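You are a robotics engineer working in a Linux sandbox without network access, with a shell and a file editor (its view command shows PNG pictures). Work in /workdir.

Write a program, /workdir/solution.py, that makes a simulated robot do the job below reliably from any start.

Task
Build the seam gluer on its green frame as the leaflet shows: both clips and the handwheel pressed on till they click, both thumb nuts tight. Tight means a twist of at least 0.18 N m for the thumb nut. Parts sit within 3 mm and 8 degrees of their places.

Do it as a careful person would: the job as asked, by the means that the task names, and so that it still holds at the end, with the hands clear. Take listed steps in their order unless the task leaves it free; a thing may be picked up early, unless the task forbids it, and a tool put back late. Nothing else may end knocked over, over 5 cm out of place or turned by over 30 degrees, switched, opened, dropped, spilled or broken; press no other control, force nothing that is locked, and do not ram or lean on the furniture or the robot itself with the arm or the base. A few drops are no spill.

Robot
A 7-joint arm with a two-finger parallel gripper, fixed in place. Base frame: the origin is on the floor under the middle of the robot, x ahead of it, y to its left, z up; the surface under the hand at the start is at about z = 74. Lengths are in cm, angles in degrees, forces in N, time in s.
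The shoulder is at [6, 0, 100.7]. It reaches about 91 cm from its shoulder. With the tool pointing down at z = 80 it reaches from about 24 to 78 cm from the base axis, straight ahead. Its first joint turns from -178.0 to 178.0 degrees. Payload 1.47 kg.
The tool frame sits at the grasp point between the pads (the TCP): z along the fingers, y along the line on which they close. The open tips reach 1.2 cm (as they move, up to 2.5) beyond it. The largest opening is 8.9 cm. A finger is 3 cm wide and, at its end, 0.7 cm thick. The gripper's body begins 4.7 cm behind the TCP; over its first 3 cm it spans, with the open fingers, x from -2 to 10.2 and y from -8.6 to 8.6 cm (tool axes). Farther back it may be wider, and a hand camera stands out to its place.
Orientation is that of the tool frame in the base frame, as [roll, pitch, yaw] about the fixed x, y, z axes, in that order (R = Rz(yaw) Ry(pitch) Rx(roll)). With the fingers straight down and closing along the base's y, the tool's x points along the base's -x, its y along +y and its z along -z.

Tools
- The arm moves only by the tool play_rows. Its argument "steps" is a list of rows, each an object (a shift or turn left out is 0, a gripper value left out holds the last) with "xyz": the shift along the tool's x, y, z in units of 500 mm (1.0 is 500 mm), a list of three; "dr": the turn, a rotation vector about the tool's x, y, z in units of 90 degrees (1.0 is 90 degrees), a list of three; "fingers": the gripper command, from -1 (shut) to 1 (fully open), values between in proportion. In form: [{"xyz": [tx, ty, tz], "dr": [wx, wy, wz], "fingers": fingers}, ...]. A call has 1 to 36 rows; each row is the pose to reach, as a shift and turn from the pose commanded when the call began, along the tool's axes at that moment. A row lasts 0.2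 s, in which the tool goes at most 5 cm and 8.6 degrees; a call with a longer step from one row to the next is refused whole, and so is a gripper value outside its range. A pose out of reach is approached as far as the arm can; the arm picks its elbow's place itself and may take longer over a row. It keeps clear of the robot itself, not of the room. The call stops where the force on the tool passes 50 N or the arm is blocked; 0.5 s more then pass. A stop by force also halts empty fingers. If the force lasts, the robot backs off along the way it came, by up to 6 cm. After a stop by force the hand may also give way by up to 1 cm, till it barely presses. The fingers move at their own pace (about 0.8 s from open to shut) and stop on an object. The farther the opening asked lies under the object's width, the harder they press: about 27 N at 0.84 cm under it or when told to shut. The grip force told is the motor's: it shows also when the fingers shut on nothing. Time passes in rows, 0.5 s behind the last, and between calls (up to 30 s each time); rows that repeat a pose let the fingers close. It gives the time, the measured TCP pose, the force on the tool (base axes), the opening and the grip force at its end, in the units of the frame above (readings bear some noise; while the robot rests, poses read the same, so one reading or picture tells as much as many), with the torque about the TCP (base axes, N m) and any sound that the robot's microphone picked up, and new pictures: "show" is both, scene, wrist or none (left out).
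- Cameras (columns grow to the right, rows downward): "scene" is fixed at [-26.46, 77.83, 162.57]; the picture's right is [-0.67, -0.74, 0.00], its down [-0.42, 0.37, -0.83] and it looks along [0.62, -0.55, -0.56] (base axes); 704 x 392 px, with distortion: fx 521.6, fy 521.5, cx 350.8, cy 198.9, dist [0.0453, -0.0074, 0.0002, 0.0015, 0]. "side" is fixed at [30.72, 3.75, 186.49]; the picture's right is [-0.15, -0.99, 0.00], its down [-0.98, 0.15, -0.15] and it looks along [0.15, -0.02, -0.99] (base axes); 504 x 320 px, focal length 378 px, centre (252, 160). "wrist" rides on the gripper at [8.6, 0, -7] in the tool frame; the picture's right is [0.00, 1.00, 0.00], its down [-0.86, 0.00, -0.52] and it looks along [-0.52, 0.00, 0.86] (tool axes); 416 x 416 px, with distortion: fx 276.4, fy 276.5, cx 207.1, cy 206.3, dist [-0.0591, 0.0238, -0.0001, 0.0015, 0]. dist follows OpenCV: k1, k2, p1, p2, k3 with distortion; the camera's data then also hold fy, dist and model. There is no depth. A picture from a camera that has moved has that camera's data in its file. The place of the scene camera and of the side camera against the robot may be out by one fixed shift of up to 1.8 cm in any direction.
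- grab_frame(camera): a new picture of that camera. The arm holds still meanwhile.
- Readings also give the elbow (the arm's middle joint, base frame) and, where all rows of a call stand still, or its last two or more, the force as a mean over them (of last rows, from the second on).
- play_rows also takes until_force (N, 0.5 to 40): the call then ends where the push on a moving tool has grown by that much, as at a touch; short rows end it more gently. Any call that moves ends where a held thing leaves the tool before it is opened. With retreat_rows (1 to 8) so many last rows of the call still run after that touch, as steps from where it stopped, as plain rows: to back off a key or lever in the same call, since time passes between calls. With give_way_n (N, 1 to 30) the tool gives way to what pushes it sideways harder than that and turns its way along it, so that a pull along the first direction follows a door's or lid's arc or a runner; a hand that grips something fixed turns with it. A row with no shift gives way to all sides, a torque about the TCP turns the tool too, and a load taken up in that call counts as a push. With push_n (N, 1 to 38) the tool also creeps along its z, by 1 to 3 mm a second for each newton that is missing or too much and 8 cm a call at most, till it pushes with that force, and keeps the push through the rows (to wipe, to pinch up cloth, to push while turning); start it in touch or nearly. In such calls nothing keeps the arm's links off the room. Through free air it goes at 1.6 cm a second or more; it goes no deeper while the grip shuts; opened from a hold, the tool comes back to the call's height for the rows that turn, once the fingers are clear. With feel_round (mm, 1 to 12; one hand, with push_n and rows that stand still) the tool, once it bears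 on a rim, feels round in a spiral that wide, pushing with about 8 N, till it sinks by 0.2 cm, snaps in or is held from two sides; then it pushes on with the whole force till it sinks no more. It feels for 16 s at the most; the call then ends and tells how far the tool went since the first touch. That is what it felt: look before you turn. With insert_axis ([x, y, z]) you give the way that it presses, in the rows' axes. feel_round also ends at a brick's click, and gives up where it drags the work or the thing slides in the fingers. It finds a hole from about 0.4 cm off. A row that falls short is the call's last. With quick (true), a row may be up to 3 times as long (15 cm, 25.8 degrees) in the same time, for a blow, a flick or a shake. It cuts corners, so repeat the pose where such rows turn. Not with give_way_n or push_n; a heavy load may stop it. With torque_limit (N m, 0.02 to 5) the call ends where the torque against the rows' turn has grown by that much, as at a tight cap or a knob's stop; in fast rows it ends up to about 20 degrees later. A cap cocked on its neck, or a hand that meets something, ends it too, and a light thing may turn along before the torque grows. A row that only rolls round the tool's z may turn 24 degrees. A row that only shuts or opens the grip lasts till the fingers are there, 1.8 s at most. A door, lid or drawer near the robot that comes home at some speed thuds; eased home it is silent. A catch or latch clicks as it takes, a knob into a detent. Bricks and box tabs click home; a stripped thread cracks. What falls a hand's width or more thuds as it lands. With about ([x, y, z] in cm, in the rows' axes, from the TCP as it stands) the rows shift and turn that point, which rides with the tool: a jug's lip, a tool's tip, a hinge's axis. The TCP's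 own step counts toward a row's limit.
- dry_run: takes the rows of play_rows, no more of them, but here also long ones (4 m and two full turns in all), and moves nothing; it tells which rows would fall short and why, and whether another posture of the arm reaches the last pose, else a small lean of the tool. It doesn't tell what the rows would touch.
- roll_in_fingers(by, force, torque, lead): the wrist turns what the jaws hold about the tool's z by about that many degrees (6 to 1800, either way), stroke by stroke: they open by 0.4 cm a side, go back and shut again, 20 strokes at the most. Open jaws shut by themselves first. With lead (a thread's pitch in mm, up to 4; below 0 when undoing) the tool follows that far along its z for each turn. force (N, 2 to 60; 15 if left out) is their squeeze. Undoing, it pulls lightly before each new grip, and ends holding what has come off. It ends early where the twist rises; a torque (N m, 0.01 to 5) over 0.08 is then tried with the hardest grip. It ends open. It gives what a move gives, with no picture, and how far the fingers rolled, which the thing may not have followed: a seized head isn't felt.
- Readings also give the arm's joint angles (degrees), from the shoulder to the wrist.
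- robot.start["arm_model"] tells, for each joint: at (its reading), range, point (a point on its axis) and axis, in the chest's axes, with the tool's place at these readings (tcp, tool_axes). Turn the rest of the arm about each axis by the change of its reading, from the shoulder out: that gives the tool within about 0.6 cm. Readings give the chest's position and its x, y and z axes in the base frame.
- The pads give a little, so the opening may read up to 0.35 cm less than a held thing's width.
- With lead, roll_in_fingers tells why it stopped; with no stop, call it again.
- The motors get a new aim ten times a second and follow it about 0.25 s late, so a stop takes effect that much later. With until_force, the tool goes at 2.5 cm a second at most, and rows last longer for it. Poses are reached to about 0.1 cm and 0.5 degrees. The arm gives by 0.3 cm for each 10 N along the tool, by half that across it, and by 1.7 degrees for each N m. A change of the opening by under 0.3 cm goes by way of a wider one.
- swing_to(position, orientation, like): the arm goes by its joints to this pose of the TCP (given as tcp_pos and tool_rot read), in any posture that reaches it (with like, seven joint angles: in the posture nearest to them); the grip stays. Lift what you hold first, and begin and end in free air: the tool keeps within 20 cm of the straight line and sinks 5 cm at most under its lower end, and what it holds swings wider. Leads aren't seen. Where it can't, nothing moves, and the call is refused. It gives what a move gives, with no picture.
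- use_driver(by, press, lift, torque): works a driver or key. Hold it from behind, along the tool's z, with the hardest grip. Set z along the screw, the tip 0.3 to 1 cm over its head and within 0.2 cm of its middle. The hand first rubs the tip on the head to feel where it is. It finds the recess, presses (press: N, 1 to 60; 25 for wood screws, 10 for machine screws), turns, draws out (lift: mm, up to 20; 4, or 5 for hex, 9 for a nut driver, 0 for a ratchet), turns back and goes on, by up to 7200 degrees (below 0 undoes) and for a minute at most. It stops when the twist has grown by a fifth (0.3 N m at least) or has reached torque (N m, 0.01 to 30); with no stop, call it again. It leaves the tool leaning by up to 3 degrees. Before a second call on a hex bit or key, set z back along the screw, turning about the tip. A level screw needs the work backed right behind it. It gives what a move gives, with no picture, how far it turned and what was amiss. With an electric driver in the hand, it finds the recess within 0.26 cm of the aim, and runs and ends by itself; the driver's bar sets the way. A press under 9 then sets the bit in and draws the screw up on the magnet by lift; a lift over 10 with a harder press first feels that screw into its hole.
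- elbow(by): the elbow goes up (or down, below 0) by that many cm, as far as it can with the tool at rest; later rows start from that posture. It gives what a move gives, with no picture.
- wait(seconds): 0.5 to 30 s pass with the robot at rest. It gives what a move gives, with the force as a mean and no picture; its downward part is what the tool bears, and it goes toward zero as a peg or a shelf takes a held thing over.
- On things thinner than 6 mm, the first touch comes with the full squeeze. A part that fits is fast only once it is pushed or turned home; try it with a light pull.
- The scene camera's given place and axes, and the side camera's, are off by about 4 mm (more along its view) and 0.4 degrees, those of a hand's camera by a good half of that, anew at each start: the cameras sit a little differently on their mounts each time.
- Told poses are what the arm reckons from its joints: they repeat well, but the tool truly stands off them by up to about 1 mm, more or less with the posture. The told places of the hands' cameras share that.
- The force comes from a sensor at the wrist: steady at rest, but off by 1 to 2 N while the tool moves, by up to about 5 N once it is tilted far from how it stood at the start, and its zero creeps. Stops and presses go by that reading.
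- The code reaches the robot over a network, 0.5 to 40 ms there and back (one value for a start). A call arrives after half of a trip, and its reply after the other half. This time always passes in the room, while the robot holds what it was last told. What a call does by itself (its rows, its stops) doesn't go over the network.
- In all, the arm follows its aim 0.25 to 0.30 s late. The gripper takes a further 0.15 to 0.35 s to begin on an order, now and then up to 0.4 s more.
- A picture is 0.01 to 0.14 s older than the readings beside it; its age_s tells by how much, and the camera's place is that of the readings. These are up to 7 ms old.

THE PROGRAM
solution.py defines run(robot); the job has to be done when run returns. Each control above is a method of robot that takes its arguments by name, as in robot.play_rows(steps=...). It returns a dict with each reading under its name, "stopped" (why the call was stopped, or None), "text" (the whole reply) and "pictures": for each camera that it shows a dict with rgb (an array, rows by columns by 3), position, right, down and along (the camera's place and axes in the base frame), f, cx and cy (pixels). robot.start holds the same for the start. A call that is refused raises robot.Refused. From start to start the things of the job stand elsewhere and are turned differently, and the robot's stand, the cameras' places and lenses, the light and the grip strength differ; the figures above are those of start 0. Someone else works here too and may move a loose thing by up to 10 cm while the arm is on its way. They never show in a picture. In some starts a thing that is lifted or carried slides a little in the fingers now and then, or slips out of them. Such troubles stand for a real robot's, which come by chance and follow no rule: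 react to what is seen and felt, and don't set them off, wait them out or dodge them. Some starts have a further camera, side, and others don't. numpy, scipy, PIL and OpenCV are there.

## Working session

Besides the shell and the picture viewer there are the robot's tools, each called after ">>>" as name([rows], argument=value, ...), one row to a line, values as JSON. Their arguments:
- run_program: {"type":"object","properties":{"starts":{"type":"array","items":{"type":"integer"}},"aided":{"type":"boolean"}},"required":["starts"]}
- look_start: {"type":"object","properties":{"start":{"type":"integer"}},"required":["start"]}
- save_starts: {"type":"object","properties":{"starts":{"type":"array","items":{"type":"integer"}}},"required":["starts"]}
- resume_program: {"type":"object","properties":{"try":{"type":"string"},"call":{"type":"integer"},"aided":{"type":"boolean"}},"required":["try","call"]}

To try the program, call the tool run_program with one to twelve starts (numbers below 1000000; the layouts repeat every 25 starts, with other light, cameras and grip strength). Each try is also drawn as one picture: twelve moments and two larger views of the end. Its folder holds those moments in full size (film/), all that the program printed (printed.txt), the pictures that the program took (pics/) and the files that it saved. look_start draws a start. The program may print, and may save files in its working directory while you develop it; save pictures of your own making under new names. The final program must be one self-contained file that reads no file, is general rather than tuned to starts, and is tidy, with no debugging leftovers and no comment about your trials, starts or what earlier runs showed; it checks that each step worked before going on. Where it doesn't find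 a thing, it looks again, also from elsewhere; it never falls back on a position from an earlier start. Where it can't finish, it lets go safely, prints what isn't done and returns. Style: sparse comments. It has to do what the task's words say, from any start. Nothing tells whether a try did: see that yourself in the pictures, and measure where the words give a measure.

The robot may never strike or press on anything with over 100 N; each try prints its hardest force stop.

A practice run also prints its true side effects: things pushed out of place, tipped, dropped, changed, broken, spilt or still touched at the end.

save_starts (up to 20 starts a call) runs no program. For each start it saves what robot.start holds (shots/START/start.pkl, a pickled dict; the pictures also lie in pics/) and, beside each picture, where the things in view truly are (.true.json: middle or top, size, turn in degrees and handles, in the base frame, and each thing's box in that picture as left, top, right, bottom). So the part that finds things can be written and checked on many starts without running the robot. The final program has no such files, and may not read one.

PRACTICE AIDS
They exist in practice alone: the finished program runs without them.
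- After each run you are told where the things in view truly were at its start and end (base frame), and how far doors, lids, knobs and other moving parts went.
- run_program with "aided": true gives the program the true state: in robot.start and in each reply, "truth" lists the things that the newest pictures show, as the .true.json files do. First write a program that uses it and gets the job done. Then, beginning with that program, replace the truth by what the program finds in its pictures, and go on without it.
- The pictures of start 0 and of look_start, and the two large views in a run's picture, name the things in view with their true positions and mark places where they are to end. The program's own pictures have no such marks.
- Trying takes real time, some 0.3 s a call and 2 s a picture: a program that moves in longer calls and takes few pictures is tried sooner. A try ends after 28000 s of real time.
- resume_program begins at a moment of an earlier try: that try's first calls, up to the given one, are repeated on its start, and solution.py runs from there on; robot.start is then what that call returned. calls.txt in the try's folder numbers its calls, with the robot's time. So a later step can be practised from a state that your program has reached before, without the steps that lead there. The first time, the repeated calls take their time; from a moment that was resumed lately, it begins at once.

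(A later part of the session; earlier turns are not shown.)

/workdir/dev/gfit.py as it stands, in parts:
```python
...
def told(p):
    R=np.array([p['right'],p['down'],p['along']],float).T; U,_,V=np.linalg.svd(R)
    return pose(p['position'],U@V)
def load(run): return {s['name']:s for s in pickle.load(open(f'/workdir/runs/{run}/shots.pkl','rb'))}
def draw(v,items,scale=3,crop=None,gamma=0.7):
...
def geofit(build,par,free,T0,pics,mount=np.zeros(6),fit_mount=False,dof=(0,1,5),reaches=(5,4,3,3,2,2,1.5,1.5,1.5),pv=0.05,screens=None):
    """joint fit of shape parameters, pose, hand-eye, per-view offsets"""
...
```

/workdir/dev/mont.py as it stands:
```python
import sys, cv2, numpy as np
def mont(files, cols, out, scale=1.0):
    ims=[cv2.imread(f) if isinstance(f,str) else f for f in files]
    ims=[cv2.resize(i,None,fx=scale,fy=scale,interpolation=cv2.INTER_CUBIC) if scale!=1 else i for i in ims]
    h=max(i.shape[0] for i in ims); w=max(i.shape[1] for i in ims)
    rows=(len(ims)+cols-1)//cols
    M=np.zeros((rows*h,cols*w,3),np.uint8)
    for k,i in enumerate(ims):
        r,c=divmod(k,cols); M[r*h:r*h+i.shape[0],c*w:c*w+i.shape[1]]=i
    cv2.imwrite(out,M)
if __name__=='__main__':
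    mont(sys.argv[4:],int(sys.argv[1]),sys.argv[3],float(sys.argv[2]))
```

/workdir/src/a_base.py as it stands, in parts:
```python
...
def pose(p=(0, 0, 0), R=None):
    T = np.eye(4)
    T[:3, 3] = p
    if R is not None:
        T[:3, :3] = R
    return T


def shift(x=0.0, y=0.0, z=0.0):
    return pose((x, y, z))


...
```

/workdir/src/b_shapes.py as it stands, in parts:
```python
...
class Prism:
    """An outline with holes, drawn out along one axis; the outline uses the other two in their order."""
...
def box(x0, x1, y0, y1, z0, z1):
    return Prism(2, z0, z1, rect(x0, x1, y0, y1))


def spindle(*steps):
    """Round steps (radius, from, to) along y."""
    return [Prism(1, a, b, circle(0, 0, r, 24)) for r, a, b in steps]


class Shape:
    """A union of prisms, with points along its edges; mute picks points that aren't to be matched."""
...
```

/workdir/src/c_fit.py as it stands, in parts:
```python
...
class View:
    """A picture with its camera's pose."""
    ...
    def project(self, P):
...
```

>>> run_program(starts=[0,1,2,3,4,5,6,8,9,10,11], aided=true)

```text
start 0: the program ran to its end; ended at 33 s after 29 calls; force stops 0; side effects: none; picture: runs/009_start0/film.png
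truly, at the start (base frame, cm): low bronze bearing middle [36.7, 4.9, 74.9], turned -95.0 degrees; low bronze bearing middle [81.6, 21.3, 74.9], turned -66.0 degrees; tall white bearing middle [37.3, -12.2, 75.9], turned -20.0 degrees; tall white bearing middle [68.4, -3.3, 75.9], turned 4.0 degrees; black pressure block middle [46.1, 15.5, 75.0], turned 158.0 degrees; black pressure block middle [87.5, 20.4, 75.0], turned -162.0 degrees; steel paste roller middle [49.4, -31.3, 77.5], turned 0.0 degrees; red rubber roller middle [56.9, -30.2, 77.5], turned 0.0 degrees; brass metering rod middle [63.4, -29.1, 77.4], turned 0.0 degrees; paste pan middle [66.1, 18.9, 75.8], turned -98.0 degrees; feed table middle [53.3, 36.3, 75.7], turned -90.0 degrees; yellow delivery plate middle [68.9, 35.6, 74.4], turned -94.0 degrees; blue side guide middle [43.0, 24.2, 74.6], turned -131.0 degrees; blue side guide middle [53.9, 12.1, 74.6], turned 33.0 degrees; orange clip middle [39.3, -5.9, 74.7], turned 158.0 degrees; thumb nut middle [72.1, 3.0, 74.7], turned 4.0 degrees
truly, at the end (base frame, cm): low bronze bearing middle [36.7, 4.9, 74.9], turned -95.0 degrees; low bronze bearing middle [81.6, 21.3, 74.9], turned -66.0 degrees; tall white bearing middle [37.3, -12.2, 75.9], turned -20.0 degrees; tall white bearing middle [68.4, -3.3, 75.9], turned 4.0 degrees; black pressure block middle [46.1, 15.5, 75.0], turned 158.0 degrees; black pressure block middle [87.5, 20.4, 75.0], turned -162.0 degrees; steel paste roller middle [49.4, -31.3, 77.5], turned 0.0 degrees; red rubber roller middle [56.9, -30.2, 77.5], turned 0.0 degrees; brass metering rod middle [63.4, -29.1, 77.4], turned 0.0 degrees; paste pan middle [66.1, 18.9, 75.8], turned -98.0 degrees; feed table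 middle [53.3, 36.3, 75.7], turned -90.0 degrees; yellow delivery plate middle [68.9, 35.6, 74.4], turned -94.0 degrees; blue side guide middle [43.0, 24.2, 74.6], turned -131.0 degrees; blue side guide middle [53.9, 12.1, 74.6], turned 33.0 degrees; orange clip middle [39.3, -5.9, 74.7], turned 158.0 degrees; thumb nut middle [72.1, 3.0, 74.7], turned 4.0 degrees
[ 55.77221777 -10.32608754  75.        ]

start 1: the program ran to its end; ended at 35 s after 29 calls; force stops 0; side effects: none; picture: runs/009_start1/film.png
truly, at the start (base frame, cm): low bronze bearing middle [57.8, 28.9, 74.9], turned 51.0 degrees; low bronze bearing middle [38.7, 3.7, 74.9], turned -112.0 degrees; tall white bearing middle [68.9, 1.0, 75.9], turned 125.0 degrees; tall white bearing middle [52.0, 26.0, 75.9], turned 50.0 degrees; black pressure block middle [44.7, 13.6, 75.0], turned 113.0 degrees; black pressure block middle [66.2, 16.5, 75.0], turned 71.0 degrees; steel paste roller middle [49.4, -26.3, 77.5], turned 0.0 degrees; red rubber roller middle [56.9, -25.2, 77.5], turned 0.0 degrees; brass metering rod middle [63.4, -24.1, 77.4], turned 0.0 degrees; paste pan middle [69.0, 28.3, 75.8], turned -19.0 degrees; feed table middle [53.3, 41.3, 75.7], turned -90.0 degrees; yellow delivery plate middle [64.0, 41.1, 75.8], turned -97.0 degrees; blue side guide middle [54.0, 15.6, 74.6], turned -113.0 degrees; blue side guide middle [32.5, 23.4, 74.6], turned 99.0 degrees; orange clip middle [55.0, -39.9, 74.7], turned 100.0 degrees; thumb nut middle [78.2, -38.9, 74.7], turned 143.0 degrees
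truly, at the end (base frame, cm): low bronze bearing middle [57.8, 28.9, 74.9], turned 51.0 degrees; low bronze bearing middle [38.7, 3.7, 74.9], turned -112.0 degrees; tall white bearing middle [68.9, 1.0, 75.9], turned 125.0 degrees; tall white bearing middle [52.0, 26.0, 75.9], turned 50.0 degrees; black pressure block middle [44.7, 13.6, 75.0], turned 113.0 degrees; black pressure block middle [66.2, 16.5, 75.0], turned 71.0 degrees; steel paste roller middle [49.4, -26.3, 77.5], turned 0.0 degrees; red rubber roller middle [56.9, -25.2, 77.5], turned 0.0 degrees; brass metering rod middle [63.4, -24.1, 77.4], turned 0.0 degrees; paste pan middle [69.0, 28.3, 75.8], turned -19.0 degrees; feed table middle [53.3, 41.3, 75.7], turned -90.0 degrees; yellow delivery plate middle [64.0, 41.1, 75.8], turned -97.0 degrees; blue side guide middle [54.0, 15.6, 74.6], turned -113.0 degrees; blue side guide middle [32.5, 23.4, 74.6], turned 99.0 degrees; orange clip middle [55.0, -39.9, 74.7], turned 100.0 degrees; thumb nut middle [78.2, -38.9, 74.7], turned 143.0 degrees
[52.99092949 -5.52431258 75.        ]

start 2: the program ran to its end; ended at 32 s after 29 calls; force stops 0; side effects: none; picture: runs/009_start2/film.png
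truly, at the start (base frame, cm): low bronze bearing middle [43.1, 17.3, 74.9], turned -103.0 degrees; low bronze bearing middle [34.8, 21.0, 74.9], turned 139.0 degrees; tall white bearing middle [48.7, 25.2, 75.9], turned -63.0 degrees; tall white bearing middle [70.9, 49.3, 75.9], turned 91.0 degrees; black pressure block middle [36.5, -3.0, 75.0], turned -51.0 degrees; black pressure block middle [39.8, 27.4, 75.0], turned -131.0 degrees; steel paste roller middle [49.4, -26.3, 77.5], turned 0.0 degrees; red rubber roller middle [56.9, -25.2, 77.5], turned 0.0 degrees; brass metering rod middle [63.4, -24.1, 77.4], turned 0.0 degrees; paste pan middle [61.7, 18.1, 75.8], turned -177.0 degrees; feed table middle [51.5, 39.3, 75.7], turned -84.0 degrees; yellow delivery plate middle [63.7, 39.0, 75.8], turned -90.0 degrees; blue side guide middle [75.3, 35.8, 74.6], turned 148.0 degrees; blue side guide middle [70.8, 26.1, 74.6], turned 96.0 degrees; orange clip middle [72.8, -0.8, 74.7], turned 15.0 degrees; thumb nut middle [67.7, 1.5, 74.7], turned 85.0 degrees
truly, at the end (base frame, cm): low bronze bearing middle [43.1, 17.3, 74.9], turned -103.0 degrees; low bronze bearing middle [34.8, 21.0, 74.9], turned 139.0 degrees; tall white bearing middle [48.7, 25.2, 75.9], turned -63.0 degrees; tall white bearing middle [70.9, 49.3, 75.9], turned 91.0 degrees; black pressure block middle [36.5, -3.0, 75.0], turned -51.0 degrees; black pressure block middle [39.8, 27.4, 75.0], turned -131.0 degrees; steel paste roller middle [49.4, -26.3, 77.5], turned 0.0 degrees; red rubber roller middle [56.9, -25.2, 77.5], turned 0.0 degrees; brass metering rod middle [63.4, -24.1, 77.4], turned 0.0 degrees; paste pan middle [61.7, 18.1, 75.8], turned -177.0 degrees; feed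 table middle [51.5, 39.3, 75.7], turned -84.0 degrees; yellow delivery plate middle [63.7, 39.0, 75.8], turned -90.0 degrees; blue side guide middle [75.3, 35.8, 74.6], turned 148.0 degrees; blue side guide middle [70.8, 26.1, 74.6], turned 96.0 degrees; orange clip middle [72.8, -0.8, 74.7], turned 15.0 degrees; thumb nut middle [67.7, 1.5, 74.7], turned 85.0 degrees
[53.48379863 -6.58777791 75.        ]

start 3: the program ran to its end; ended at 32 s after 29 calls; force stops 0; side effects: none; picture: runs/009_start3/film.png
truly, at the start (base frame, cm): low bronze bearing middle [39.4, 21.0, 74.9], turned 80.0 degrees; low bronze bearing middle [65.6, 25.8, 74.9], turned -167.0 degrees; tall white bearing middle [32.6, 26.3, 75.9], turned 138.0 degrees; tall white bearing middle [45.7, 33.6, 75.9], turned 100.0 degrees; black pressure block middle [49.0, 20.2, 75.0], turned 136.0 degrees; black pressure block middle [79.5, 30.6, 75.0], turned -115.0 degrees; steel paste roller middle [49.4, -26.3, 77.5], turned 0.0 degrees; red rubber roller middle [56.9, -25.2, 77.5], turned 0.0 degrees; brass metering rod middle [63.4, -24.1, 77.4], turned 0.0 degrees; paste pan middle [59.6, 18.6, 75.8], turned 8.0 degrees; feed table middle [53.3, 41.3, 75.7], turned -90.0 degrees; yellow delivery plate middle [65.5, 42.3, 75.6], turned -106.0 degrees; blue side guide middle [67.0, 7.8, 74.6], turned -148.0 degrees; blue side guide middle [73.4, 3.1, 74.6], turned -158.0 degrees; orange clip middle [72.3, -4.4, 74.7], turned -47.0 degrees; thumb nut middle [58.3, -41.8, 74.7], turned -11.0 degrees
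truly, at the end (base frame, cm): low bronze bearing middle [39.4, 21.0, 74.9], turned 80.0 degrees; low bronze bearing middle [65.6, 25.8, 74.9], turned -167.0 degrees; tall white bearing middle [32.6, 26.3, 75.9], turned 138.0 degrees; tall white bearing middle [45.7, 33.6, 75.9], turned 100.0 degrees; black pressure block middle [49.0, 20.2, 75.0], turned 136.0 degrees; black pressure block middle [79.5, 30.6, 75.0], turned -115.0 degrees; steel paste roller middle [49.4, -26.3, 77.5], turned 0.0 degrees; red rubber roller middle [56.9, -25.2, 77.5], turned 0.0 degrees; brass metering rod middle [63.4, -24.1, 77.4], turned 0.0 degrees; paste pan middle [59.6, 18.6, 75.8], turned 8.0 degrees; feed table middle [53.3, 41.3, 75.7], turned -90.0 degrees; yellow delivery plate middle [65.5, 42.3, 75.6], turned -106.0 degrees; blue side guide middle [67.0, 7.8, 74.6], turned -148.0 degrees; blue side guide middle [73.4, 3.1, 74.6], turned -158.0 degrees; orange clip middle [72.3, -4.4, 74.7], turned -47.0 degrees; thumb nut middle [58.3, -41.8, 74.7], turned -11.0 degrees
[53.69656778 -5.84292062 75.        ]

start 4: the program ran to its end; ended at 32 s after 29 calls; force stops 0; side effects: none; picture: runs/009_start4/film.png
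truly, at the start (base frame, cm): low bronze bearing middle [54.3, 34.6, 74.9], turned -16.0 degrees; low bronze bearing middle [55.4, 23.9, 74.9], turned -7.0 degrees; tall white bearing middle [60.9, 30.3, 75.9], turned -71.0 degrees; tall white bearing middle [36.9, 30.2, 75.9], turned 55.0 degrees; black pressure block middle [37.3, 12.7, 75.0], turned 2.0 degrees; black pressure block middle [69.6, 3.6, 75.0], turned 164.0 degrees; steel paste roller middle [49.4, -21.3, 77.5], turned 0.0 degrees; red rubber roller middle [56.9, -20.2, 77.5], turned 0.0 degrees; brass metering rod middle [63.4, -19.1, 77.4], turned 0.0 degrees; paste pan middle [71.3, 21.5, 75.8], turned -109.0 degrees; feed table middle [53.3, 46.3, 75.7], turned -90.0 degrees; yellow delivery plate middle [70.0, 41.5, 74.4], turned -117.0 degrees; blue side guide middle [83.7, 37.4, 74.6], turned -151.0 degrees; blue side guide middle [42.8, 17.7, 74.6], turned -5.0 degrees; orange clip middle [75.3, -36.0, 74.7], turned -85.0 degrees; thumb nut middle [70.8, -7.7, 74.7], turned 69.0 degrees
truly, at the end (base frame, cm): low bronze bearing middle [54.3, 34.6, 74.9], turned -16.0 degrees; low bronze bearing middle [55.4, 23.9, 74.9], turned -7.0 degrees; tall white bearing middle [60.9, 30.3, 75.9], turned -71.0 degrees; tall white bearing middle [36.9, 30.2, 75.9], turned 55.0 degrees; black pressure block middle [37.3, 12.7, 75.0], turned 2.0 degrees; black pressure block middle [69.6, 3.6, 75.0], turned 164.0 degrees; steel paste roller middle [49.4, -21.3, 77.5], turned 0.0 degrees; red rubber roller middle [56.9, -20.2, 77.5], turned 0.0 degrees; brass metering rod middle [63.4, -19.1, 77.4], turned 0.0 degrees; paste pan middle [71.3, 21.5, 75.8], turned -109.0 degrees; feed table middle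 [53.3, 46.3, 75.7], turned -90.0 degrees; yellow delivery plate middle [70.0, 41.5, 74.4], turned -117.0 degrees; blue side guide middle [83.7, 37.4, 74.6], turned -151.0 degrees; blue side guide middle [42.8, 17.7, 74.6], turned -5.0 degrees; orange clip middle [75.3, -36.0, 74.7], turned -85.0 degrees; thumb nut middle [70.8, -7.7, 74.7], turned 69.0 degrees
[53.7374118   7.17695599 75.        ]

start 5: the program ran to its end; ended at 36 s after 29 calls; force stops 0; side effects: none; picture: runs/009_start5/film.png
truly, at the start (base frame, cm): low bronze bearing middle [73.3, 33.4, 74.9], turned 172.0 degrees; low bronze bearing middle [39.3, -1.8, 74.9], turned -4.0 degrees; tall white bearing middle [62.2, 14.6, 75.9], turned -127.0 degrees; tall white bearing middle [58.2, 20.1, 75.9], turned 177.0 degrees; black pressure block middle [41.2, 20.0, 75.0], turned -124.0 degrees; black pressure block middle [68.5, 11.9, 75.0], turned -59.0 degrees; steel paste roller middle [49.4, -31.3, 77.5], turned 0.0 degrees; red rubber roller middle [56.9, -30.2, 77.5], turned 0.0 degrees; brass metering rod middle [63.4, -29.1, 77.4], turned 0.0 degrees; paste pan middle [78.4, 25.0, 75.8], turned 171.0 degrees; feed table middle [52.8, 34.9, 75.7], turned -89.0 degrees; yellow delivery plate middle [67.6, 37.8, 74.4], turned -87.0 degrees; blue side guide middle [39.5, 34.6, 74.6], turned -37.0 degrees; blue side guide middle [61.7, 8.0, 74.6], turned -73.0 degrees; orange clip middle [71.7, -31.9, 74.7], turned -30.0 degrees; thumb nut middle [68.1, -14.7, 74.7], turned 4.0 degrees
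truly, at the end (base frame, cm): low bronze bearing middle [73.3, 33.4, 74.9], turned 172.0 degrees; low bronze bearing middle [39.3, -1.8, 74.9], turned -4.0 degrees; tall white bearing middle [62.2, 14.6, 75.9], turned -127.0 degrees; tall white bearing middle [58.2, 20.1, 75.9], turned 177.0 degrees; black pressure block middle [41.2, 20.0, 75.0], turned -124.0 degrees; black pressure block middle [68.5, 11.9, 75.0], turned -59.0 degrees; steel paste roller middle [49.4, -31.3, 77.5], turned 0.0 degrees; red rubber roller middle [56.9, -30.2, 77.5], turned 0.0 degrees; brass metering rod middle [63.4, -29.1, 77.4], turned 0.0 degrees; paste pan middle [78.4, 25.0, 75.8], turned 171.0 degrees; feed table middle [52.8, 34.9, 75.7], turned -89.0 degrees; yellow delivery plate middle [67.6, 37.8, 74.4], turned -87.0 degrees; blue side guide middle [39.5, 34.6, 74.6], turned -37.0 degrees; blue side guide middle [61.7, 8.0, 74.6], turned -73.0 degrees; orange clip middle [71.7, -31.9, 74.7], turned -30.0 degrees; thumb nut middle [68.1, -14.7, 74.7], turned 4.0 degrees
[ 55.77401553 -10.22660948  75.        ]

start 6: the program ran to its end; ended at 32 s after 29 calls; force stops 0; side effects: none; picture: runs/009_start6/film.png
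truly, at the start (base frame, cm): low bronze bearing middle [55.8, 14.8, 74.9], turned -155.0 degrees; low bronze bearing middle [72.3, 13.6, 74.9], turned -34.0 degrees; tall white bearing middle [37.7, 0.6, 75.9], turned -4.0 degrees; tall white bearing middle [71.6, 24.8, 75.9], turned 179.0 degrees; black pressure block middle [48.2, 11.9, 75.0], turned -68.0 degrees; black pressure block middle [77.6, 22.0, 75.0], turned -147.0 degrees; steel paste roller middle [49.4, -31.3, 77.5], turned 0.0 degrees; red rubber roller middle [56.9, -30.2, 77.5], turned 0.0 degrees; brass metering rod middle [63.4, -29.1, 77.4], turned 0.0 degrees; paste pan middle [64.3, 13.2, 75.8], turned 95.0 degrees; feed table middle [40.4, 38.4, 74.3], turned -76.0 degrees; yellow delivery plate middle [63.2, 29.6, 75.2], turned -89.0 degrees; blue side guide middle [46.0, 27.1, 74.6], turned 144.0 degrees; blue side guide middle [86.0, 32.3, 74.6], turned 140.0 degrees; orange clip middle [66.0, -47.6, 74.7], turned -48.0 degrees; thumb nut middle [76.5, -35.5, 74.7], turned 133.0 degrees
truly, at the end (base frame, cm): low bronze bearing middle [55.8, 14.8, 74.9], turned -155.0 degrees; low bronze bearing middle [72.3, 13.6, 74.9], turned -34.0 degrees; tall white bearing middle [37.7, 0.6, 75.9], turned -4.0 degrees; tall white bearing middle [71.6, 24.8, 75.9], turned 179.0 degrees; black pressure block middle [48.2, 11.9, 75.0], turned -68.0 degrees; black pressure block middle [77.6, 22.0, 75.0], turned -147.0 degrees; steel paste roller middle [49.4, -31.3, 77.5], turned 0.0 degrees; red rubber roller middle [56.9, -30.2, 77.5], turned 0.0 degrees; brass metering rod middle [63.4, -29.1, 77.4], turned 0.0 degrees; paste pan middle [64.3, 13.2, 75.8], turned 95.0 degrees; feed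 table middle [40.4, 38.4, 74.3], turned -76.0 degrees; yellow delivery plate middle [63.2, 29.6, 75.2], turned -89.0 degrees; blue side guide middle [46.0, 27.1, 74.6], turned 144.0 degrees; blue side guide middle [86.0, 32.3, 74.6], turned 140.0 degrees; orange clip middle [66.0, -47.6, 74.7], turned -48.0 degrees; thumb nut middle [76.5, -35.5, 74.7], turned 133.0 degrees
[ 53.52703631 -11.13435045  75.        ]

start 8: the program ran to its end; ended at 35 s after 29 calls; force stops 0; side effects: none; picture: runs/009_start8/film.png
truly, at the start (base frame, cm): low bronze bearing middle [40.4, -9.4, 74.9], turned 39.0 degrees; low bronze bearing middle [51.2, 7.2, 74.9], turned -167.0 degrees; tall white bearing middle [50.6, 14.7, 75.9], turned 20.0 degrees; tall white bearing middle [58.9, 9.2, 75.9], turned 43.0 degrees; black pressure block middle [74.6, 17.9, 75.0], turned -29.0 degrees; black pressure block middle [69.6, 23.5, 75.0], turned -85.0 degrees; steel paste roller middle [49.4, -31.3, 77.5], turned 0.0 degrees; red rubber roller middle [56.9, -30.2, 77.5], turned 0.0 degrees; brass metering rod middle [63.4, -29.1, 77.4], turned 0.0 degrees; paste pan middle [71.2, 7.8, 75.8], turned 120.0 degrees; feed table middle [40.6, 35.2, 74.3], turned -102.0 degrees; yellow delivery plate middle [61.5, 29.7, 75.3], turned -100.0 degrees; blue side guide middle [67.7, 17.9, 74.6], turned 68.0 degrees; blue side guide middle [69.2, 29.9, 74.6], turned -167.0 degrees; orange clip middle [73.0, -2.8, 74.7], turned 109.0 degrees; thumb nut middle [82.9, -39.4, 74.7], turned -68.0 degrees
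truly, at the end (base frame, cm): low bronze bearing middle [40.4, -9.4, 74.9], turned 39.0 degrees; low bronze bearing middle [51.2, 7.2, 74.9], turned -167.0 degrees; tall white bearing middle [50.6, 14.7, 75.9], turned 20.0 degrees; tall white bearing middle [58.9, 9.2, 75.9], turned 43.0 degrees; black pressure block middle [74.6, 17.9, 75.0], turned -29.0 degrees; black pressure block middle [69.6, 23.5, 75.0], turned -85.0 degrees; steel paste roller middle [49.4, -31.3, 77.5], turned 0.0 degrees; red rubber roller middle [56.9, -30.2, 77.5], turned 0.0 degrees; brass metering rod middle [63.4, -29.1, 77.4], turned 0.0 degrees; paste pan middle [71.2, 7.8, 75.8], turned 120.0 degrees; feed table middle [40.6, 35.2, 74.3], turned -102.0 degrees; yellow delivery plate middle [61.5, 29.7, 75.3], turned -100.0 degrees; blue side guide middle [67.7, 17.9, 74.6], turned 68.0 degrees; blue side guide middle [69.2, 29.9, 74.6], turned -167.0 degrees; orange clip middle [73.0, -2.8, 74.7], turned 109.0 degrees; thumb nut middle [82.9, -39.4, 74.7], turned -68.0 degrees
[56.62035221 -7.62161463 75.        ]

start 9: the program ran to its end; ended at 34 s after 29 calls; force stops 0; side effects: none; picture: runs/009_start9/film.png
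truly, at the start (base frame, cm): low bronze bearing middle [29.6, 25.4, 74.9], turned 57.0 degrees; low bronze bearing middle [69.2, 22.9, 74.9], turned 80.0 degrees; tall white bearing middle [36.5, 10.5, 75.9], turned -146.0 degrees; tall white bearing middle [41.9, 38.8, 75.9], turned -39.0 degrees; black pressure block middle [34.2, 39.7, 75.0], turned -177.0 degrees; black pressure block middle [77.7, 35.6, 75.0], turned -58.0 degrees; steel paste roller middle [49.4, -21.3, 77.5], turned 0.0 degrees; red rubber roller middle [56.9, -20.2, 77.5], turned 0.0 degrees; brass metering rod middle [63.4, -19.1, 77.4], turned 0.0 degrees; paste pan middle [71.1, 6.4, 75.8], turned 129.0 degrees; feed table middle [49.4, 40.1, 75.2], turned -81.0 degrees; yellow delivery plate middle [64.3, 36.0, 74.4], turned -90.0 degrees; blue side guide middle [50.4, 19.0, 74.6], turned -89.0 degrees; blue side guide middle [42.5, 24.3, 74.6], turned -117.0 degrees; orange clip middle [73.0, -17.9, 74.7], turned 36.0 degrees; thumb nut middle [82.6, -24.7, 74.7], turned 134.0 degrees
truly, at the end (base frame, cm): low bronze bearing middle [29.6, 25.4, 74.9], turned 57.0 degrees; low bronze bearing middle [69.2, 22.9, 74.9], turned 80.0 degrees; tall white bearing middle [36.5, 10.5, 75.9], turned -146.0 degrees; tall white bearing middle [41.9, 38.8, 75.9], turned -39.0 degrees; black pressure block middle [34.2, 39.7, 75.0], turned -177.0 degrees; black pressure block middle [77.7, 35.6, 75.0], turned -58.0 degrees; steel paste roller middle [49.4, -21.3, 77.5], turned 0.0 degrees; red rubber roller middle [56.9, -20.2, 77.5], turned 0.0 degrees; brass metering rod middle [63.4, -19.1, 77.4], turned 0.0 degrees; paste pan middle [71.1, 6.4, 75.8], turned 129.0 degrees; feed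 table middle [49.4, 40.1, 75.2], turned -81.0 degrees; yellow delivery plate middle [64.3, 36.0, 74.4], turned -90.0 degrees; blue side guide middle [50.4, 19.0, 74.6], turned -89.0 degrees; blue side guide middle [42.5, 24.3, 74.6], turned -117.0 degrees; orange clip middle [73.0, -17.9, 74.7], turned 36.0 degrees; thumb nut middle [82.6, -24.7, 74.7], turned 134.0 degrees
[52.4850494   7.88039316 75.        ]

start 10: the program ran to its end; ended at 35 s after 29 calls; force stops 0; side effects: none; picture: runs/009_start10/film.png
truly, at the start (base frame, cm): low bronze bearing middle [39.2, 34.9, 74.9], turned -79.0 degrees; low bronze bearing middle [34.7, 39.9, 74.9], turned -177.0 degrees; tall white bearing middle [42.7, 11.9, 75.9], turned -23.0 degrees; tall white bearing middle [68.0, 13.8, 75.9], turned -129.0 degrees; black pressure block middle [68.6, 37.2, 75.0], turned 2.0 degrees; black pressure block middle [55.6, 27.6, 75.0], turned 12.0 degrees; steel paste roller middle [49.4, -21.3, 77.5], turned 0.0 degrees; red rubber roller middle [56.9, -20.2, 77.5], turned 0.0 degrees; brass metering rod middle [63.4, -19.1, 77.4], turned 0.0 degrees; paste pan middle [68.1, 26.0, 75.8], turned -94.0 degrees; feed table middle [53.3, 46.3, 75.7], turned -90.0 degrees; yellow delivery plate middle [70.4, 47.3, 74.4], turned -64.0 degrees; blue side guide middle [43.3, 20.0, 74.6], turned 154.0 degrees; blue side guide middle [52.9, 19.3, 74.6], turned 116.0 degrees; orange clip middle [62.7, -7.8, 74.7], turned -56.0 degrees; thumb nut middle [44.9, -7.2, 74.7], turned -133.0 degrees
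truly, at the end (base frame, cm): low bronze bearing middle [39.2, 34.9, 74.9], turned -79.0 degrees; low bronze bearing middle [34.7, 39.9, 74.9], turned -177.0 degrees; tall white bearing middle [42.7, 11.9, 75.9], turned -23.0 degrees; tall white bearing middle [68.0, 13.8, 75.9], turned -129.0 degrees; black pressure block middle [68.6, 37.2, 75.0], turned 2.0 degrees; black pressure block middle [55.6, 27.6, 75.0], turned 12.0 degrees; steel paste roller middle [49.4, -21.3, 77.5], turned 0.0 degrees; red rubber roller middle [56.9, -20.2, 77.5], turned 0.0 degrees; brass metering rod middle [63.4, -19.1, 77.4], turned 0.0 degrees; paste pan middle [68.1, 26.0, 75.8], turned -94.0 degrees; feed table middle [53.3, 46.3, 75.7], turned -90.0 degrees; yellow delivery plate middle [70.4, 47.3, 74.4], turned -64.0 degrees; blue side guide middle [43.3, 20.0, 74.6], turned 154.0 degrees; blue side guide middle [52.9, 19.3, 74.6], turned 116.0 degrees; orange clip middle [62.7, -7.8, 74.7], turned -56.0 degrees; thumb nut middle [44.9, -7.2, 74.7], turned -133.0 degrees
[52.82764683  7.7900804  75.        ]

start 11: the program ran to its end; ended at 36 s after 29 calls; force stops 0; side effects: none; picture: runs/009_start11/film.png
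truly, at the start (base frame, cm): low bronze bearing middle [68.9, 28.7, 74.9], turned 24.0 degrees; low bronze bearing middle [34.2, 21.8, 74.9], turned -10.0 degrees; tall white bearing middle [58.2, 27.7, 75.9], turned 71.0 degrees; tall white bearing middle [46.3, 10.1, 75.9], turned 171.0 degrees; black pressure block middle [57.9, 16.4, 75.0], turned 170.0 degrees; black pressure block middle [52.3, 7.1, 75.0], turned 85.0 degrees; steel paste roller middle [49.4, -31.3, 77.5], turned 0.0 degrees; red rubber roller middle [56.9, -30.2, 77.5], turned 0.0 degrees; brass metering rod middle [63.4, -29.1, 77.4], turned 0.0 degrees; paste pan middle [38.3, 2.4, 75.8], turned -75.0 degrees; feed table middle [53.3, 36.3, 75.7], turned -90.0 degrees; yellow delivery plate middle [70.9, 38.3, 74.4], turned -79.0 degrees; blue side guide middle [67.5, 17.5, 74.6], turned -32.0 degrees; blue side guide middle [74.2, 22.0, 74.6], turned 29.0 degrees; orange clip middle [82.0, -36.8, 74.7], turned -43.0 degrees; thumb nut middle [69.8, 3.0, 74.7], turned 119.0 degrees
truly, at the end (base frame, cm): low bronze bearing middle [68.9, 28.7, 74.9], turned 24.0 degrees; low bronze bearing middle [34.2, 21.8, 74.9], turned -10.0 degrees; tall white bearing middle [58.2, 27.7, 75.9], turned 71.0 degrees; tall white bearing middle [46.3, 10.1, 75.9], turned 171.0 degrees; black pressure block middle [57.9, 16.4, 75.0], turned 170.0 degrees; black pressure block middle [52.3, 7.1, 75.0], turned 85.0 degrees; steel paste roller middle [49.4, -31.3, 77.5], turned 0.0 degrees; red rubber roller middle [56.9, -30.2, 77.5], turned 0.0 degrees; brass metering rod middle [63.4, -29.1, 77.4], turned 0.0 degrees; paste pan middle [38.3, 2.4, 75.8], turned -75.0 degrees; feed table middle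 [53.3, 36.3, 75.7], turned -90.0 degrees; yellow delivery plate middle [70.9, 38.3, 74.4], turned -79.0 degrees; blue side guide middle [67.5, 17.5, 74.6], turned -32.0 degrees; blue side guide middle [74.2, 22.0, 74.6], turned 29.0 degrees; orange clip middle [82.0, -36.8, 74.7], turned -43.0 degrees; thumb nut middle [69.8, 3.0, 74.7], turned 119.0 degrees
[55.88392655 -9.9697281  75.        ]
```

```bash
cd /workdir; ls runs; mkdir -p data; for d in runs/008_start7 runs/009_start*; do n=${d##*start}; cp $d/shots.pkl data/s$n.pkl; done; ls data; cd dev; cat > mosaic.py <<'EOF'
from gfit import *
X,Y=np.meshgrid(np.arange(102,20,-.2),np.arange(72,-60,-.2),indexing='ij'); P=np.dstack([X,Y,0*X+74])
L=[]
for s in map(int,sys.argv[1:]):
    pics,_,_=pickle.load(open(f'../data/s{s}.pkl','rb')); best=np.zeros(X.shape); M=np.zeros(X.shape+(3,),np.uint8)
    for p in pics[:8]:
        v=View(p,told(p)); uv=v.project(P).astype(np.float32); im=cv2.remap(p['rgb'],uv,None,cv2.INTER_LINEAR)
        ok=(uv>2).all(2)&(uv<413).all(2)&~((uv[...,1]>245)&(abs(uv[...,0]-207)>90))
        w=ok/np.linalg.norm(P-v.camera[:3,3],axis=2); M[w>best]=im[w>best]; best=np.maximum(best,w)
    L.append(M[:,:,::-1].copy())
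mont(L,3,'../out/m.png',0.9)
EOF
python3 mosaic.py 0 1 3 4 5 6 7 8 9
```

```text
002_start1
003_start2
004_start2
005_start2
006_start2
008_start7
009_start0
009_start1
009_start10
009_start11
009_start2
009_start3
009_start4
009_start5
009_start6
009_start8
009_start9
s0.pkl
s1.pkl
s10.pkl
s11.pkl
s2.pkl
s3.pkl
s4.pkl
s5.pkl
s6.pkl
s7.pkl
s8.pkl
s9.pkl
```

View /workdir/out/m.png

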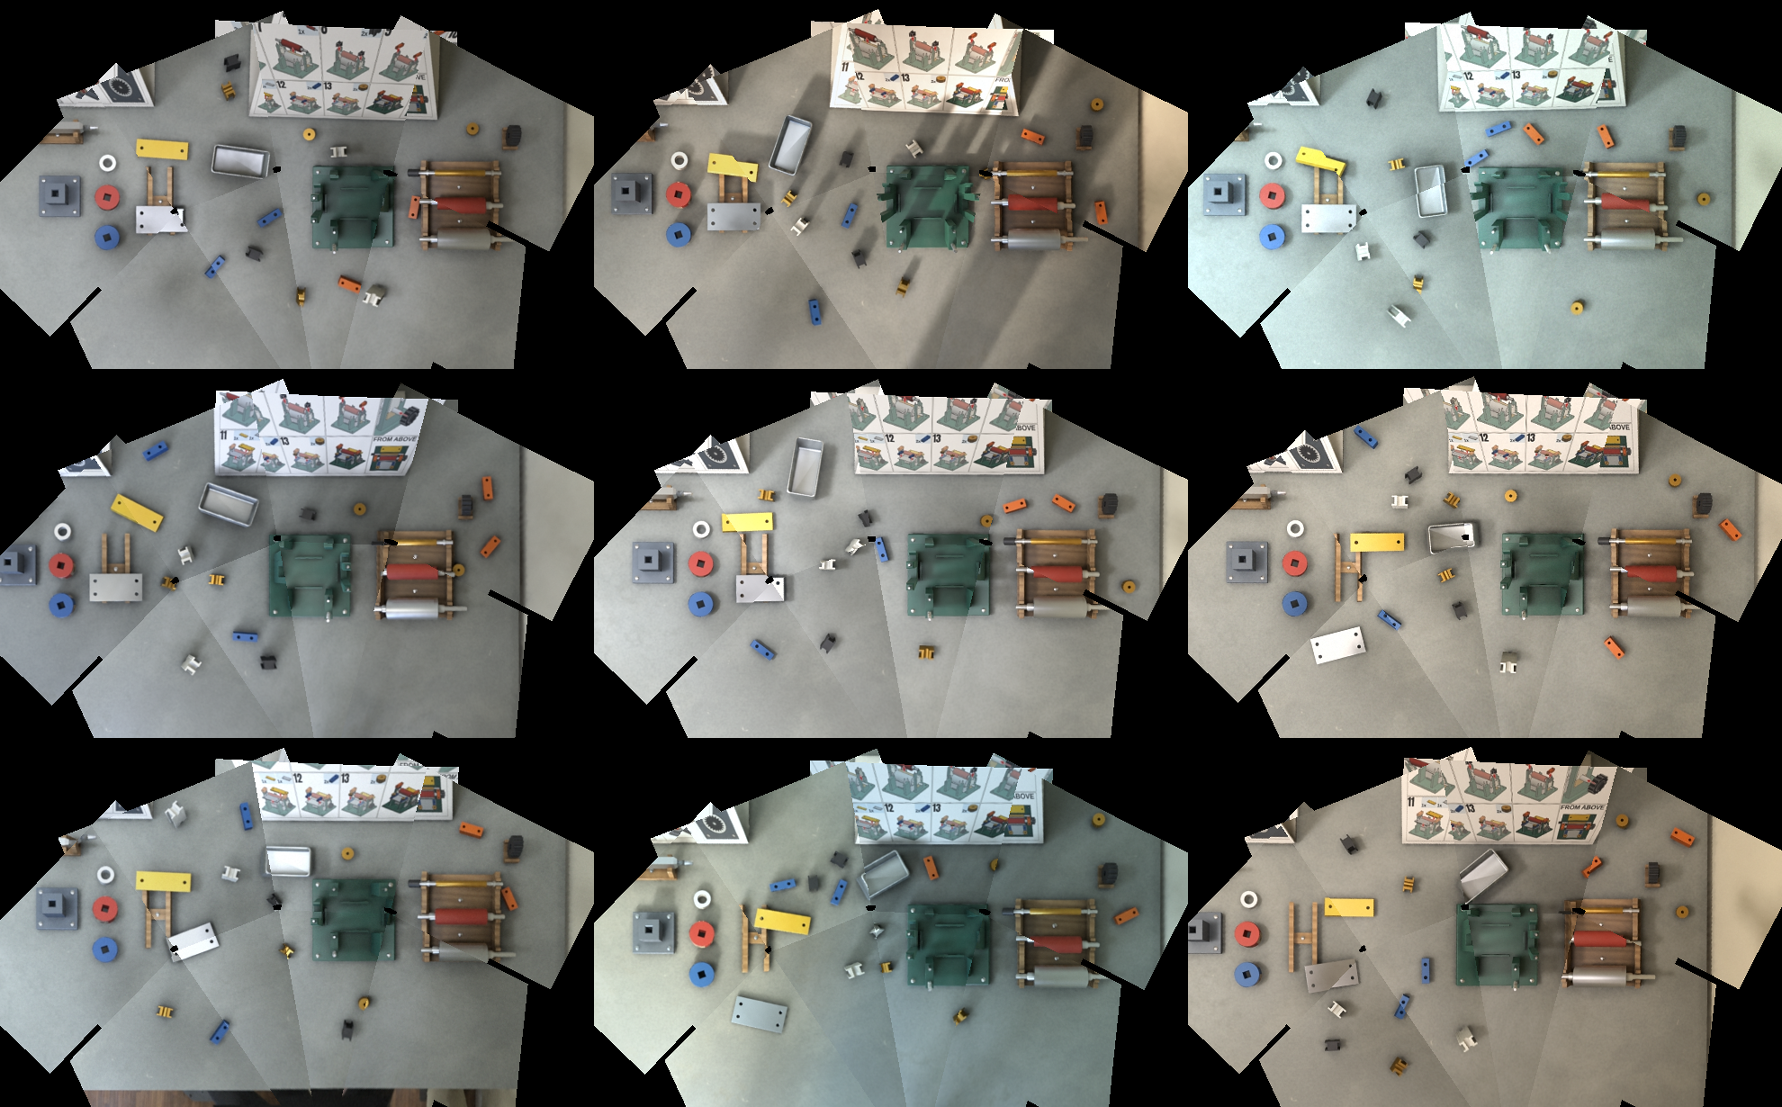

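```bash
cd /workdir/dev; python3 -c "
from gfit import *
S=load('005_start2')
def crop(k,P,h,sc):
    p=S[k]; v=View(p,told(p)); u=v.project(np.array(P,float)).astype(int)
    im=cv2.copyMakeBorder((255*(p['rgb'][:,:,::-1]/255)**.75).astype(np.uint8),h,h,h,h,0)[u[1]:u[1]+2*h,u[0]:u[0]+2*h][::-1,::-1]; return cv2.resize(im,(520,520),interpolation=cv2.INTER_CUBIC)
L=[crop('rack_90_25',[56.5,-25,76],150,0),crop('rack_225_0',[56.5,-25,76],150,0),crop('rack_270_0',[56.5,-25,76],150,0)]+[crop(k,[71.3,-36.2,76],45,0) for k in ('wheel_180_-15','wheel_290_25','wheel_20_10')]
mont(L,3,'../out/m.png')
"
```

```text
(no output)
```

View /workdir/out/m.png

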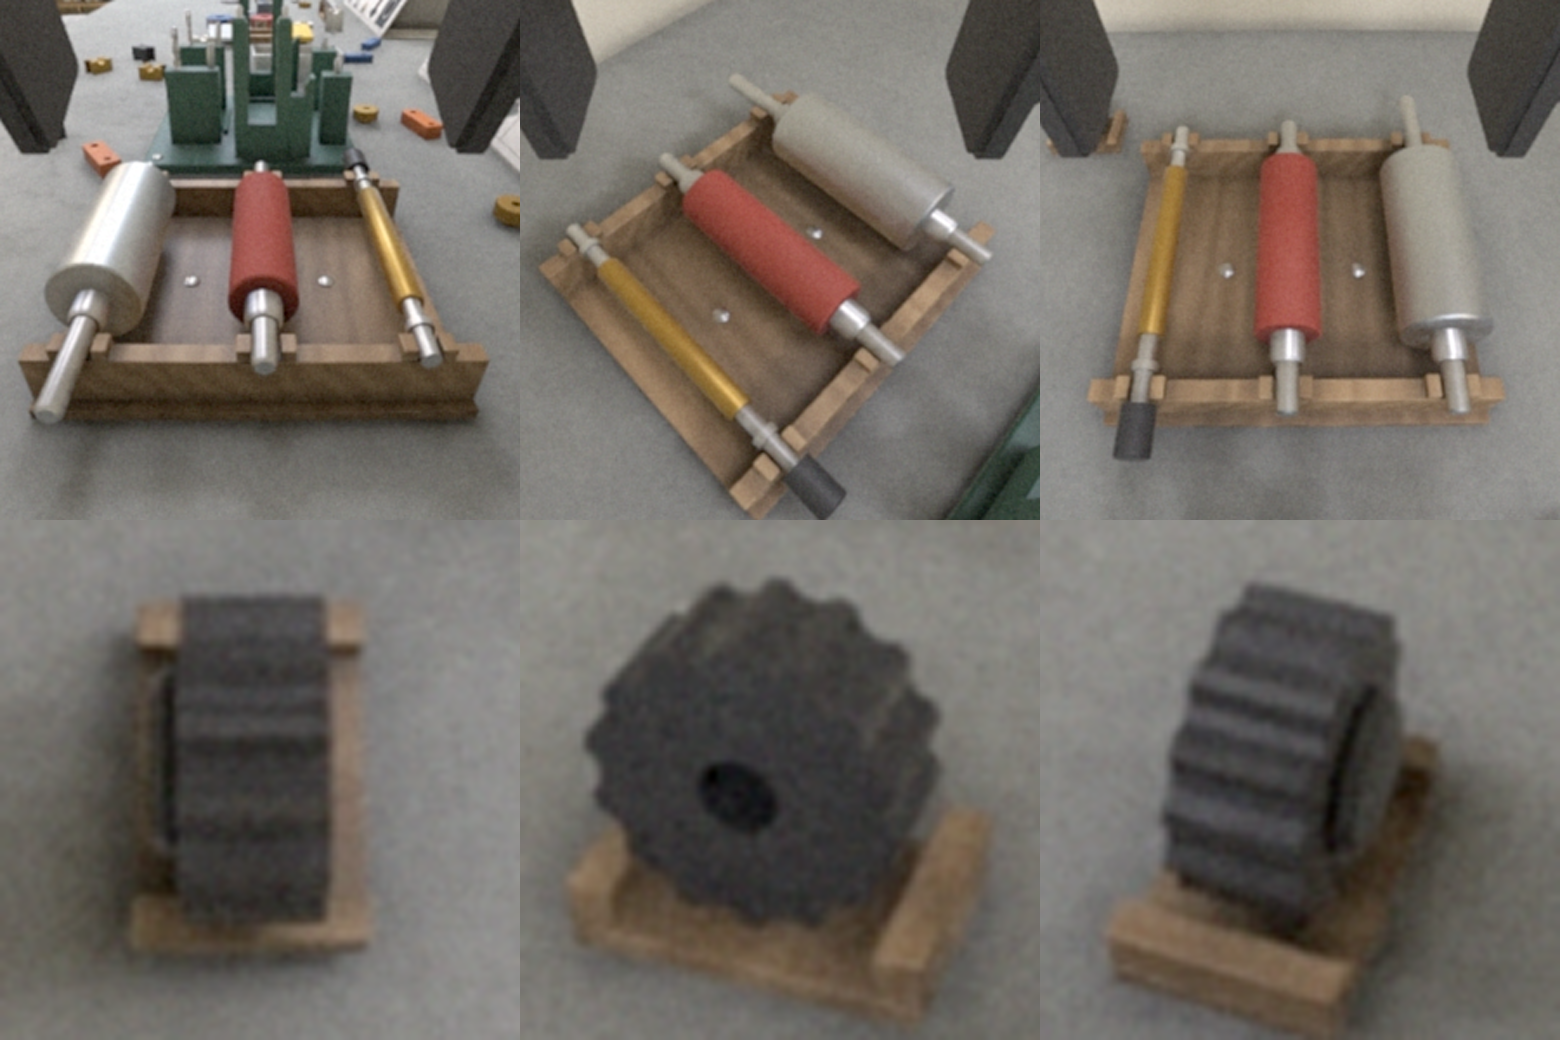

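```bash
cd /workdir/dev; cat > g_fix.py <<'EOF'
from gfit import *
_,_,mount=pickle.load(open('frame.pkl','rb'))
S={**load('005_start2')}; S3=load('003_start2'); sv=pickle.load(open('../data/s2.pkl','rb'))[0]
FS=Shape([box(-1.8,1.8,4.1,9,-6,1.5),box(-1.8,1.8,-9,-4.1,-6,1.5)],5)
ROLL=Shape(spindle((2.2,-5,5),(.7,-6.3,6.3),(.45,-10.8,8.6)),5); RED=Shape(spindle((1.6,-5,5),(.45,-8.6,8.6)),5)
def screens(p,v): return [(FS,pose(p['tcp'],Rotation.from_euler('xyz',p['rot'],degrees=True).as_matrix())),(ROLL,shift(49.4,-25.15,77.42)),(RED,shift(56.9,-25.15,77.42))]
G=lambda p:type('P',(),p)
def rack(p):
    g=G(p); return Shape([box(-g.l,g.l,-g.w,g.w,0,g.b)]+[box(-g.l2,g.l2,s*g.y0,s*g.y1,g.b,g.h) for s in (1,-1)],.3)
def rest(p):
    g=G(p); return Shape([box(-g.l,g.l,s*g.y0,s*g.y1,0,g.h) for s in (1,-1)]+[box(-g.c,g.c,-g.y0,g.y0,0,g.b)],.3)
def cradle(p):
    g=G(p); return Shape([box(-g.l,g.l,-g.w,g.w,0,g.b)]+[box(s*g.i,s*g.l,-g.w,g.w,g.b,g.h) for s in (1,-1)],.2)
def leaf(p):
    g=G(p); return Shape([Prism(1,-g.w,g.w,[(0,0),(g.x,g.z),(g.b,0)])],.6)
pick=lambda n:[S[k] for k in S if k.startswith(n+'_')]
J=[('rack',rack,dict(l=9.4,l2=9.4,w=8.2,b=.5,y0=7,y1=7.9,h=3),shift(56.5,-25.15,74),pick('rack')),
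('rest',rest,dict(l=7.5,y0=1.6,y1=2.6,h=1.4,c=1.3,b=.5),shift(58.5,41.3,74),pick('feed')+pick('yellow')),
('cradle',cradle,dict(l=2.4,w=1.6,b=.35,i=1.8,h=1.2),shift(71.3,-36.2,74),pick('wheel')),
('leaf',leaf,dict(w=21.15,x=14,z=27,b=20),shift(79.7,-2.15,74),[S3['all']]+[S3[k] for k in ('leaf21.5_14','leaf21.5_-18','leaf5_14','leaf5_-18','leaf13_14','leaf13_-18')]+sv[4:8])]
L=[]
for n,b,par,T,pics in J:
    print('==',n); _,T,_,_,_=geofit(b,par,[],T,pics,mount,screens=screens,reaches=(8,6,4,3,2))
    par,T,_,V,sh=geofit(b,par,list(par),T,pics,mount,screens=screens,reaches=(6,5,4,3,2,2,1.5,1.5,1.5))
    L+=[cv2.resize(draw(V[i],[(sh,T)],3,120 if n=='cradle' else None),(480,480),interpolation=cv2.INTER_AREA) for i in ((0,2) if n!='leaf' else (0,8))]
mont(L,4,'../out/m.png')
EOF
python3 g_fix.py
```

```text
== rack
rms 0.6126602801350962 w 0.47827501493803315
{'l': 9.4, 'l2': 9.4, 'w': 8.2, 'b': 0.5, 'y0': 7.0, 'y1': 7.9, 'h': 3.0}
T [ 56.753 -25.142  74.   ] [ 0.    -0.    -0.013] mount [-0.07  -0.021 -0.267] [-0.182  0.021  0.081] dv [0.077 0.07  0.101 0.001 0.001 0.   ]
rms 0.36114862779237367 w 0.5499554958196867
{'l': 9.225, 'l2': 9.217, 'w': 7.938, 'b': 0.446, 'y0': 7.02, 'y1': 8.027, 'h': 2.848}
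T [ 56.945 -25.127  74.   ] [ 0.    -0.    -0.011] mount [-0.07  -0.021 -0.267] [-0.182  0.021  0.081] dv [0.071 0.064 0.068 0.001 0.001 0.   ]
== rest
rms 0.7651415681523567 w 0.2122521674772195
{'l': 7.5, 'y0': 1.6, 'y1': 2.6, 'h': 1.4, 'c': 1.3, 'b': 0.5}
T [58.468 41.147 74.   ] [0.    0.    0.293] mount [-0.07  -0.021 -0.267] [-0.182  0.021  0.081] dv [0.104 0.139 0.09  0.001 0.001 0.001]
rms 0.45254848077713916 w 0.2571604367821884
{'l': 7.416, 'y0': 1.622, 'y1': 2.61, 'h': 1.336, 'c': 1.15, 'b': 0.737}
T [58.441 40.954 74.   ] [-0.    -0.     0.076] mount [-0.07  -0.021 -0.267] [-0.182  0.021  0.081] dv [0.064 0.065 0.039 0.    0.001 0.   ]
== cradle
rms 0.8357152334445809 w 0.2714532195613396
{'l': 2.4, 'w': 1.6, 'b': 0.35, 'i': 1.8, 'h': 1.2}
T [ 71.314 -36.203  74.   ] [-0.     0.     1.765] mount [-0.07  -0.021 -0.267] [-0.182  0.021  0.081] dv [0.122 0.064 0.036 0.001 0.001 0.   ]
rms 0.4931300073534771 w 0.38156239326352653
{'l': 2.126, 'w': 1.614, 'b': 0.044, 'i': 2.135, 'h': 1.11}
T [ 71.324 -36.201  74.   ] [-0.     0.    -0.295] mount [-0.07  -0.021 -0.267] [-0.182  0.021  0.081] dv [0.046 0.092 0.024 0.001 0.    0.   ]
== leaf
rms 0.6710142885608814 w 0.5485797109202817
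{'w': 21.15, 'x': 14.0, 'z': 27.0, 'b': 20.0}
T [79.563 -2.119 74.   ] [0.    0.    0.097] mount [-0.07  -0.021 -0.267] [-0.182  0.021  0.081] dv [0.086 0.147 0.106 0.001 0.001 0.001]
rms 0.37277862590758926 w 0.6543402056838271
{'w': 21.214, 'x': 14.961, 'z': 26.391, 'b': 20.0}
T [79.406 -2.141 74.   ] [0.    0.    0.202] mount [-0.07  -0.021 -0.267] [-0.182  0.021  0.081] dv [0.084 0.125 0.065 0.001 0.001 0.001]
```

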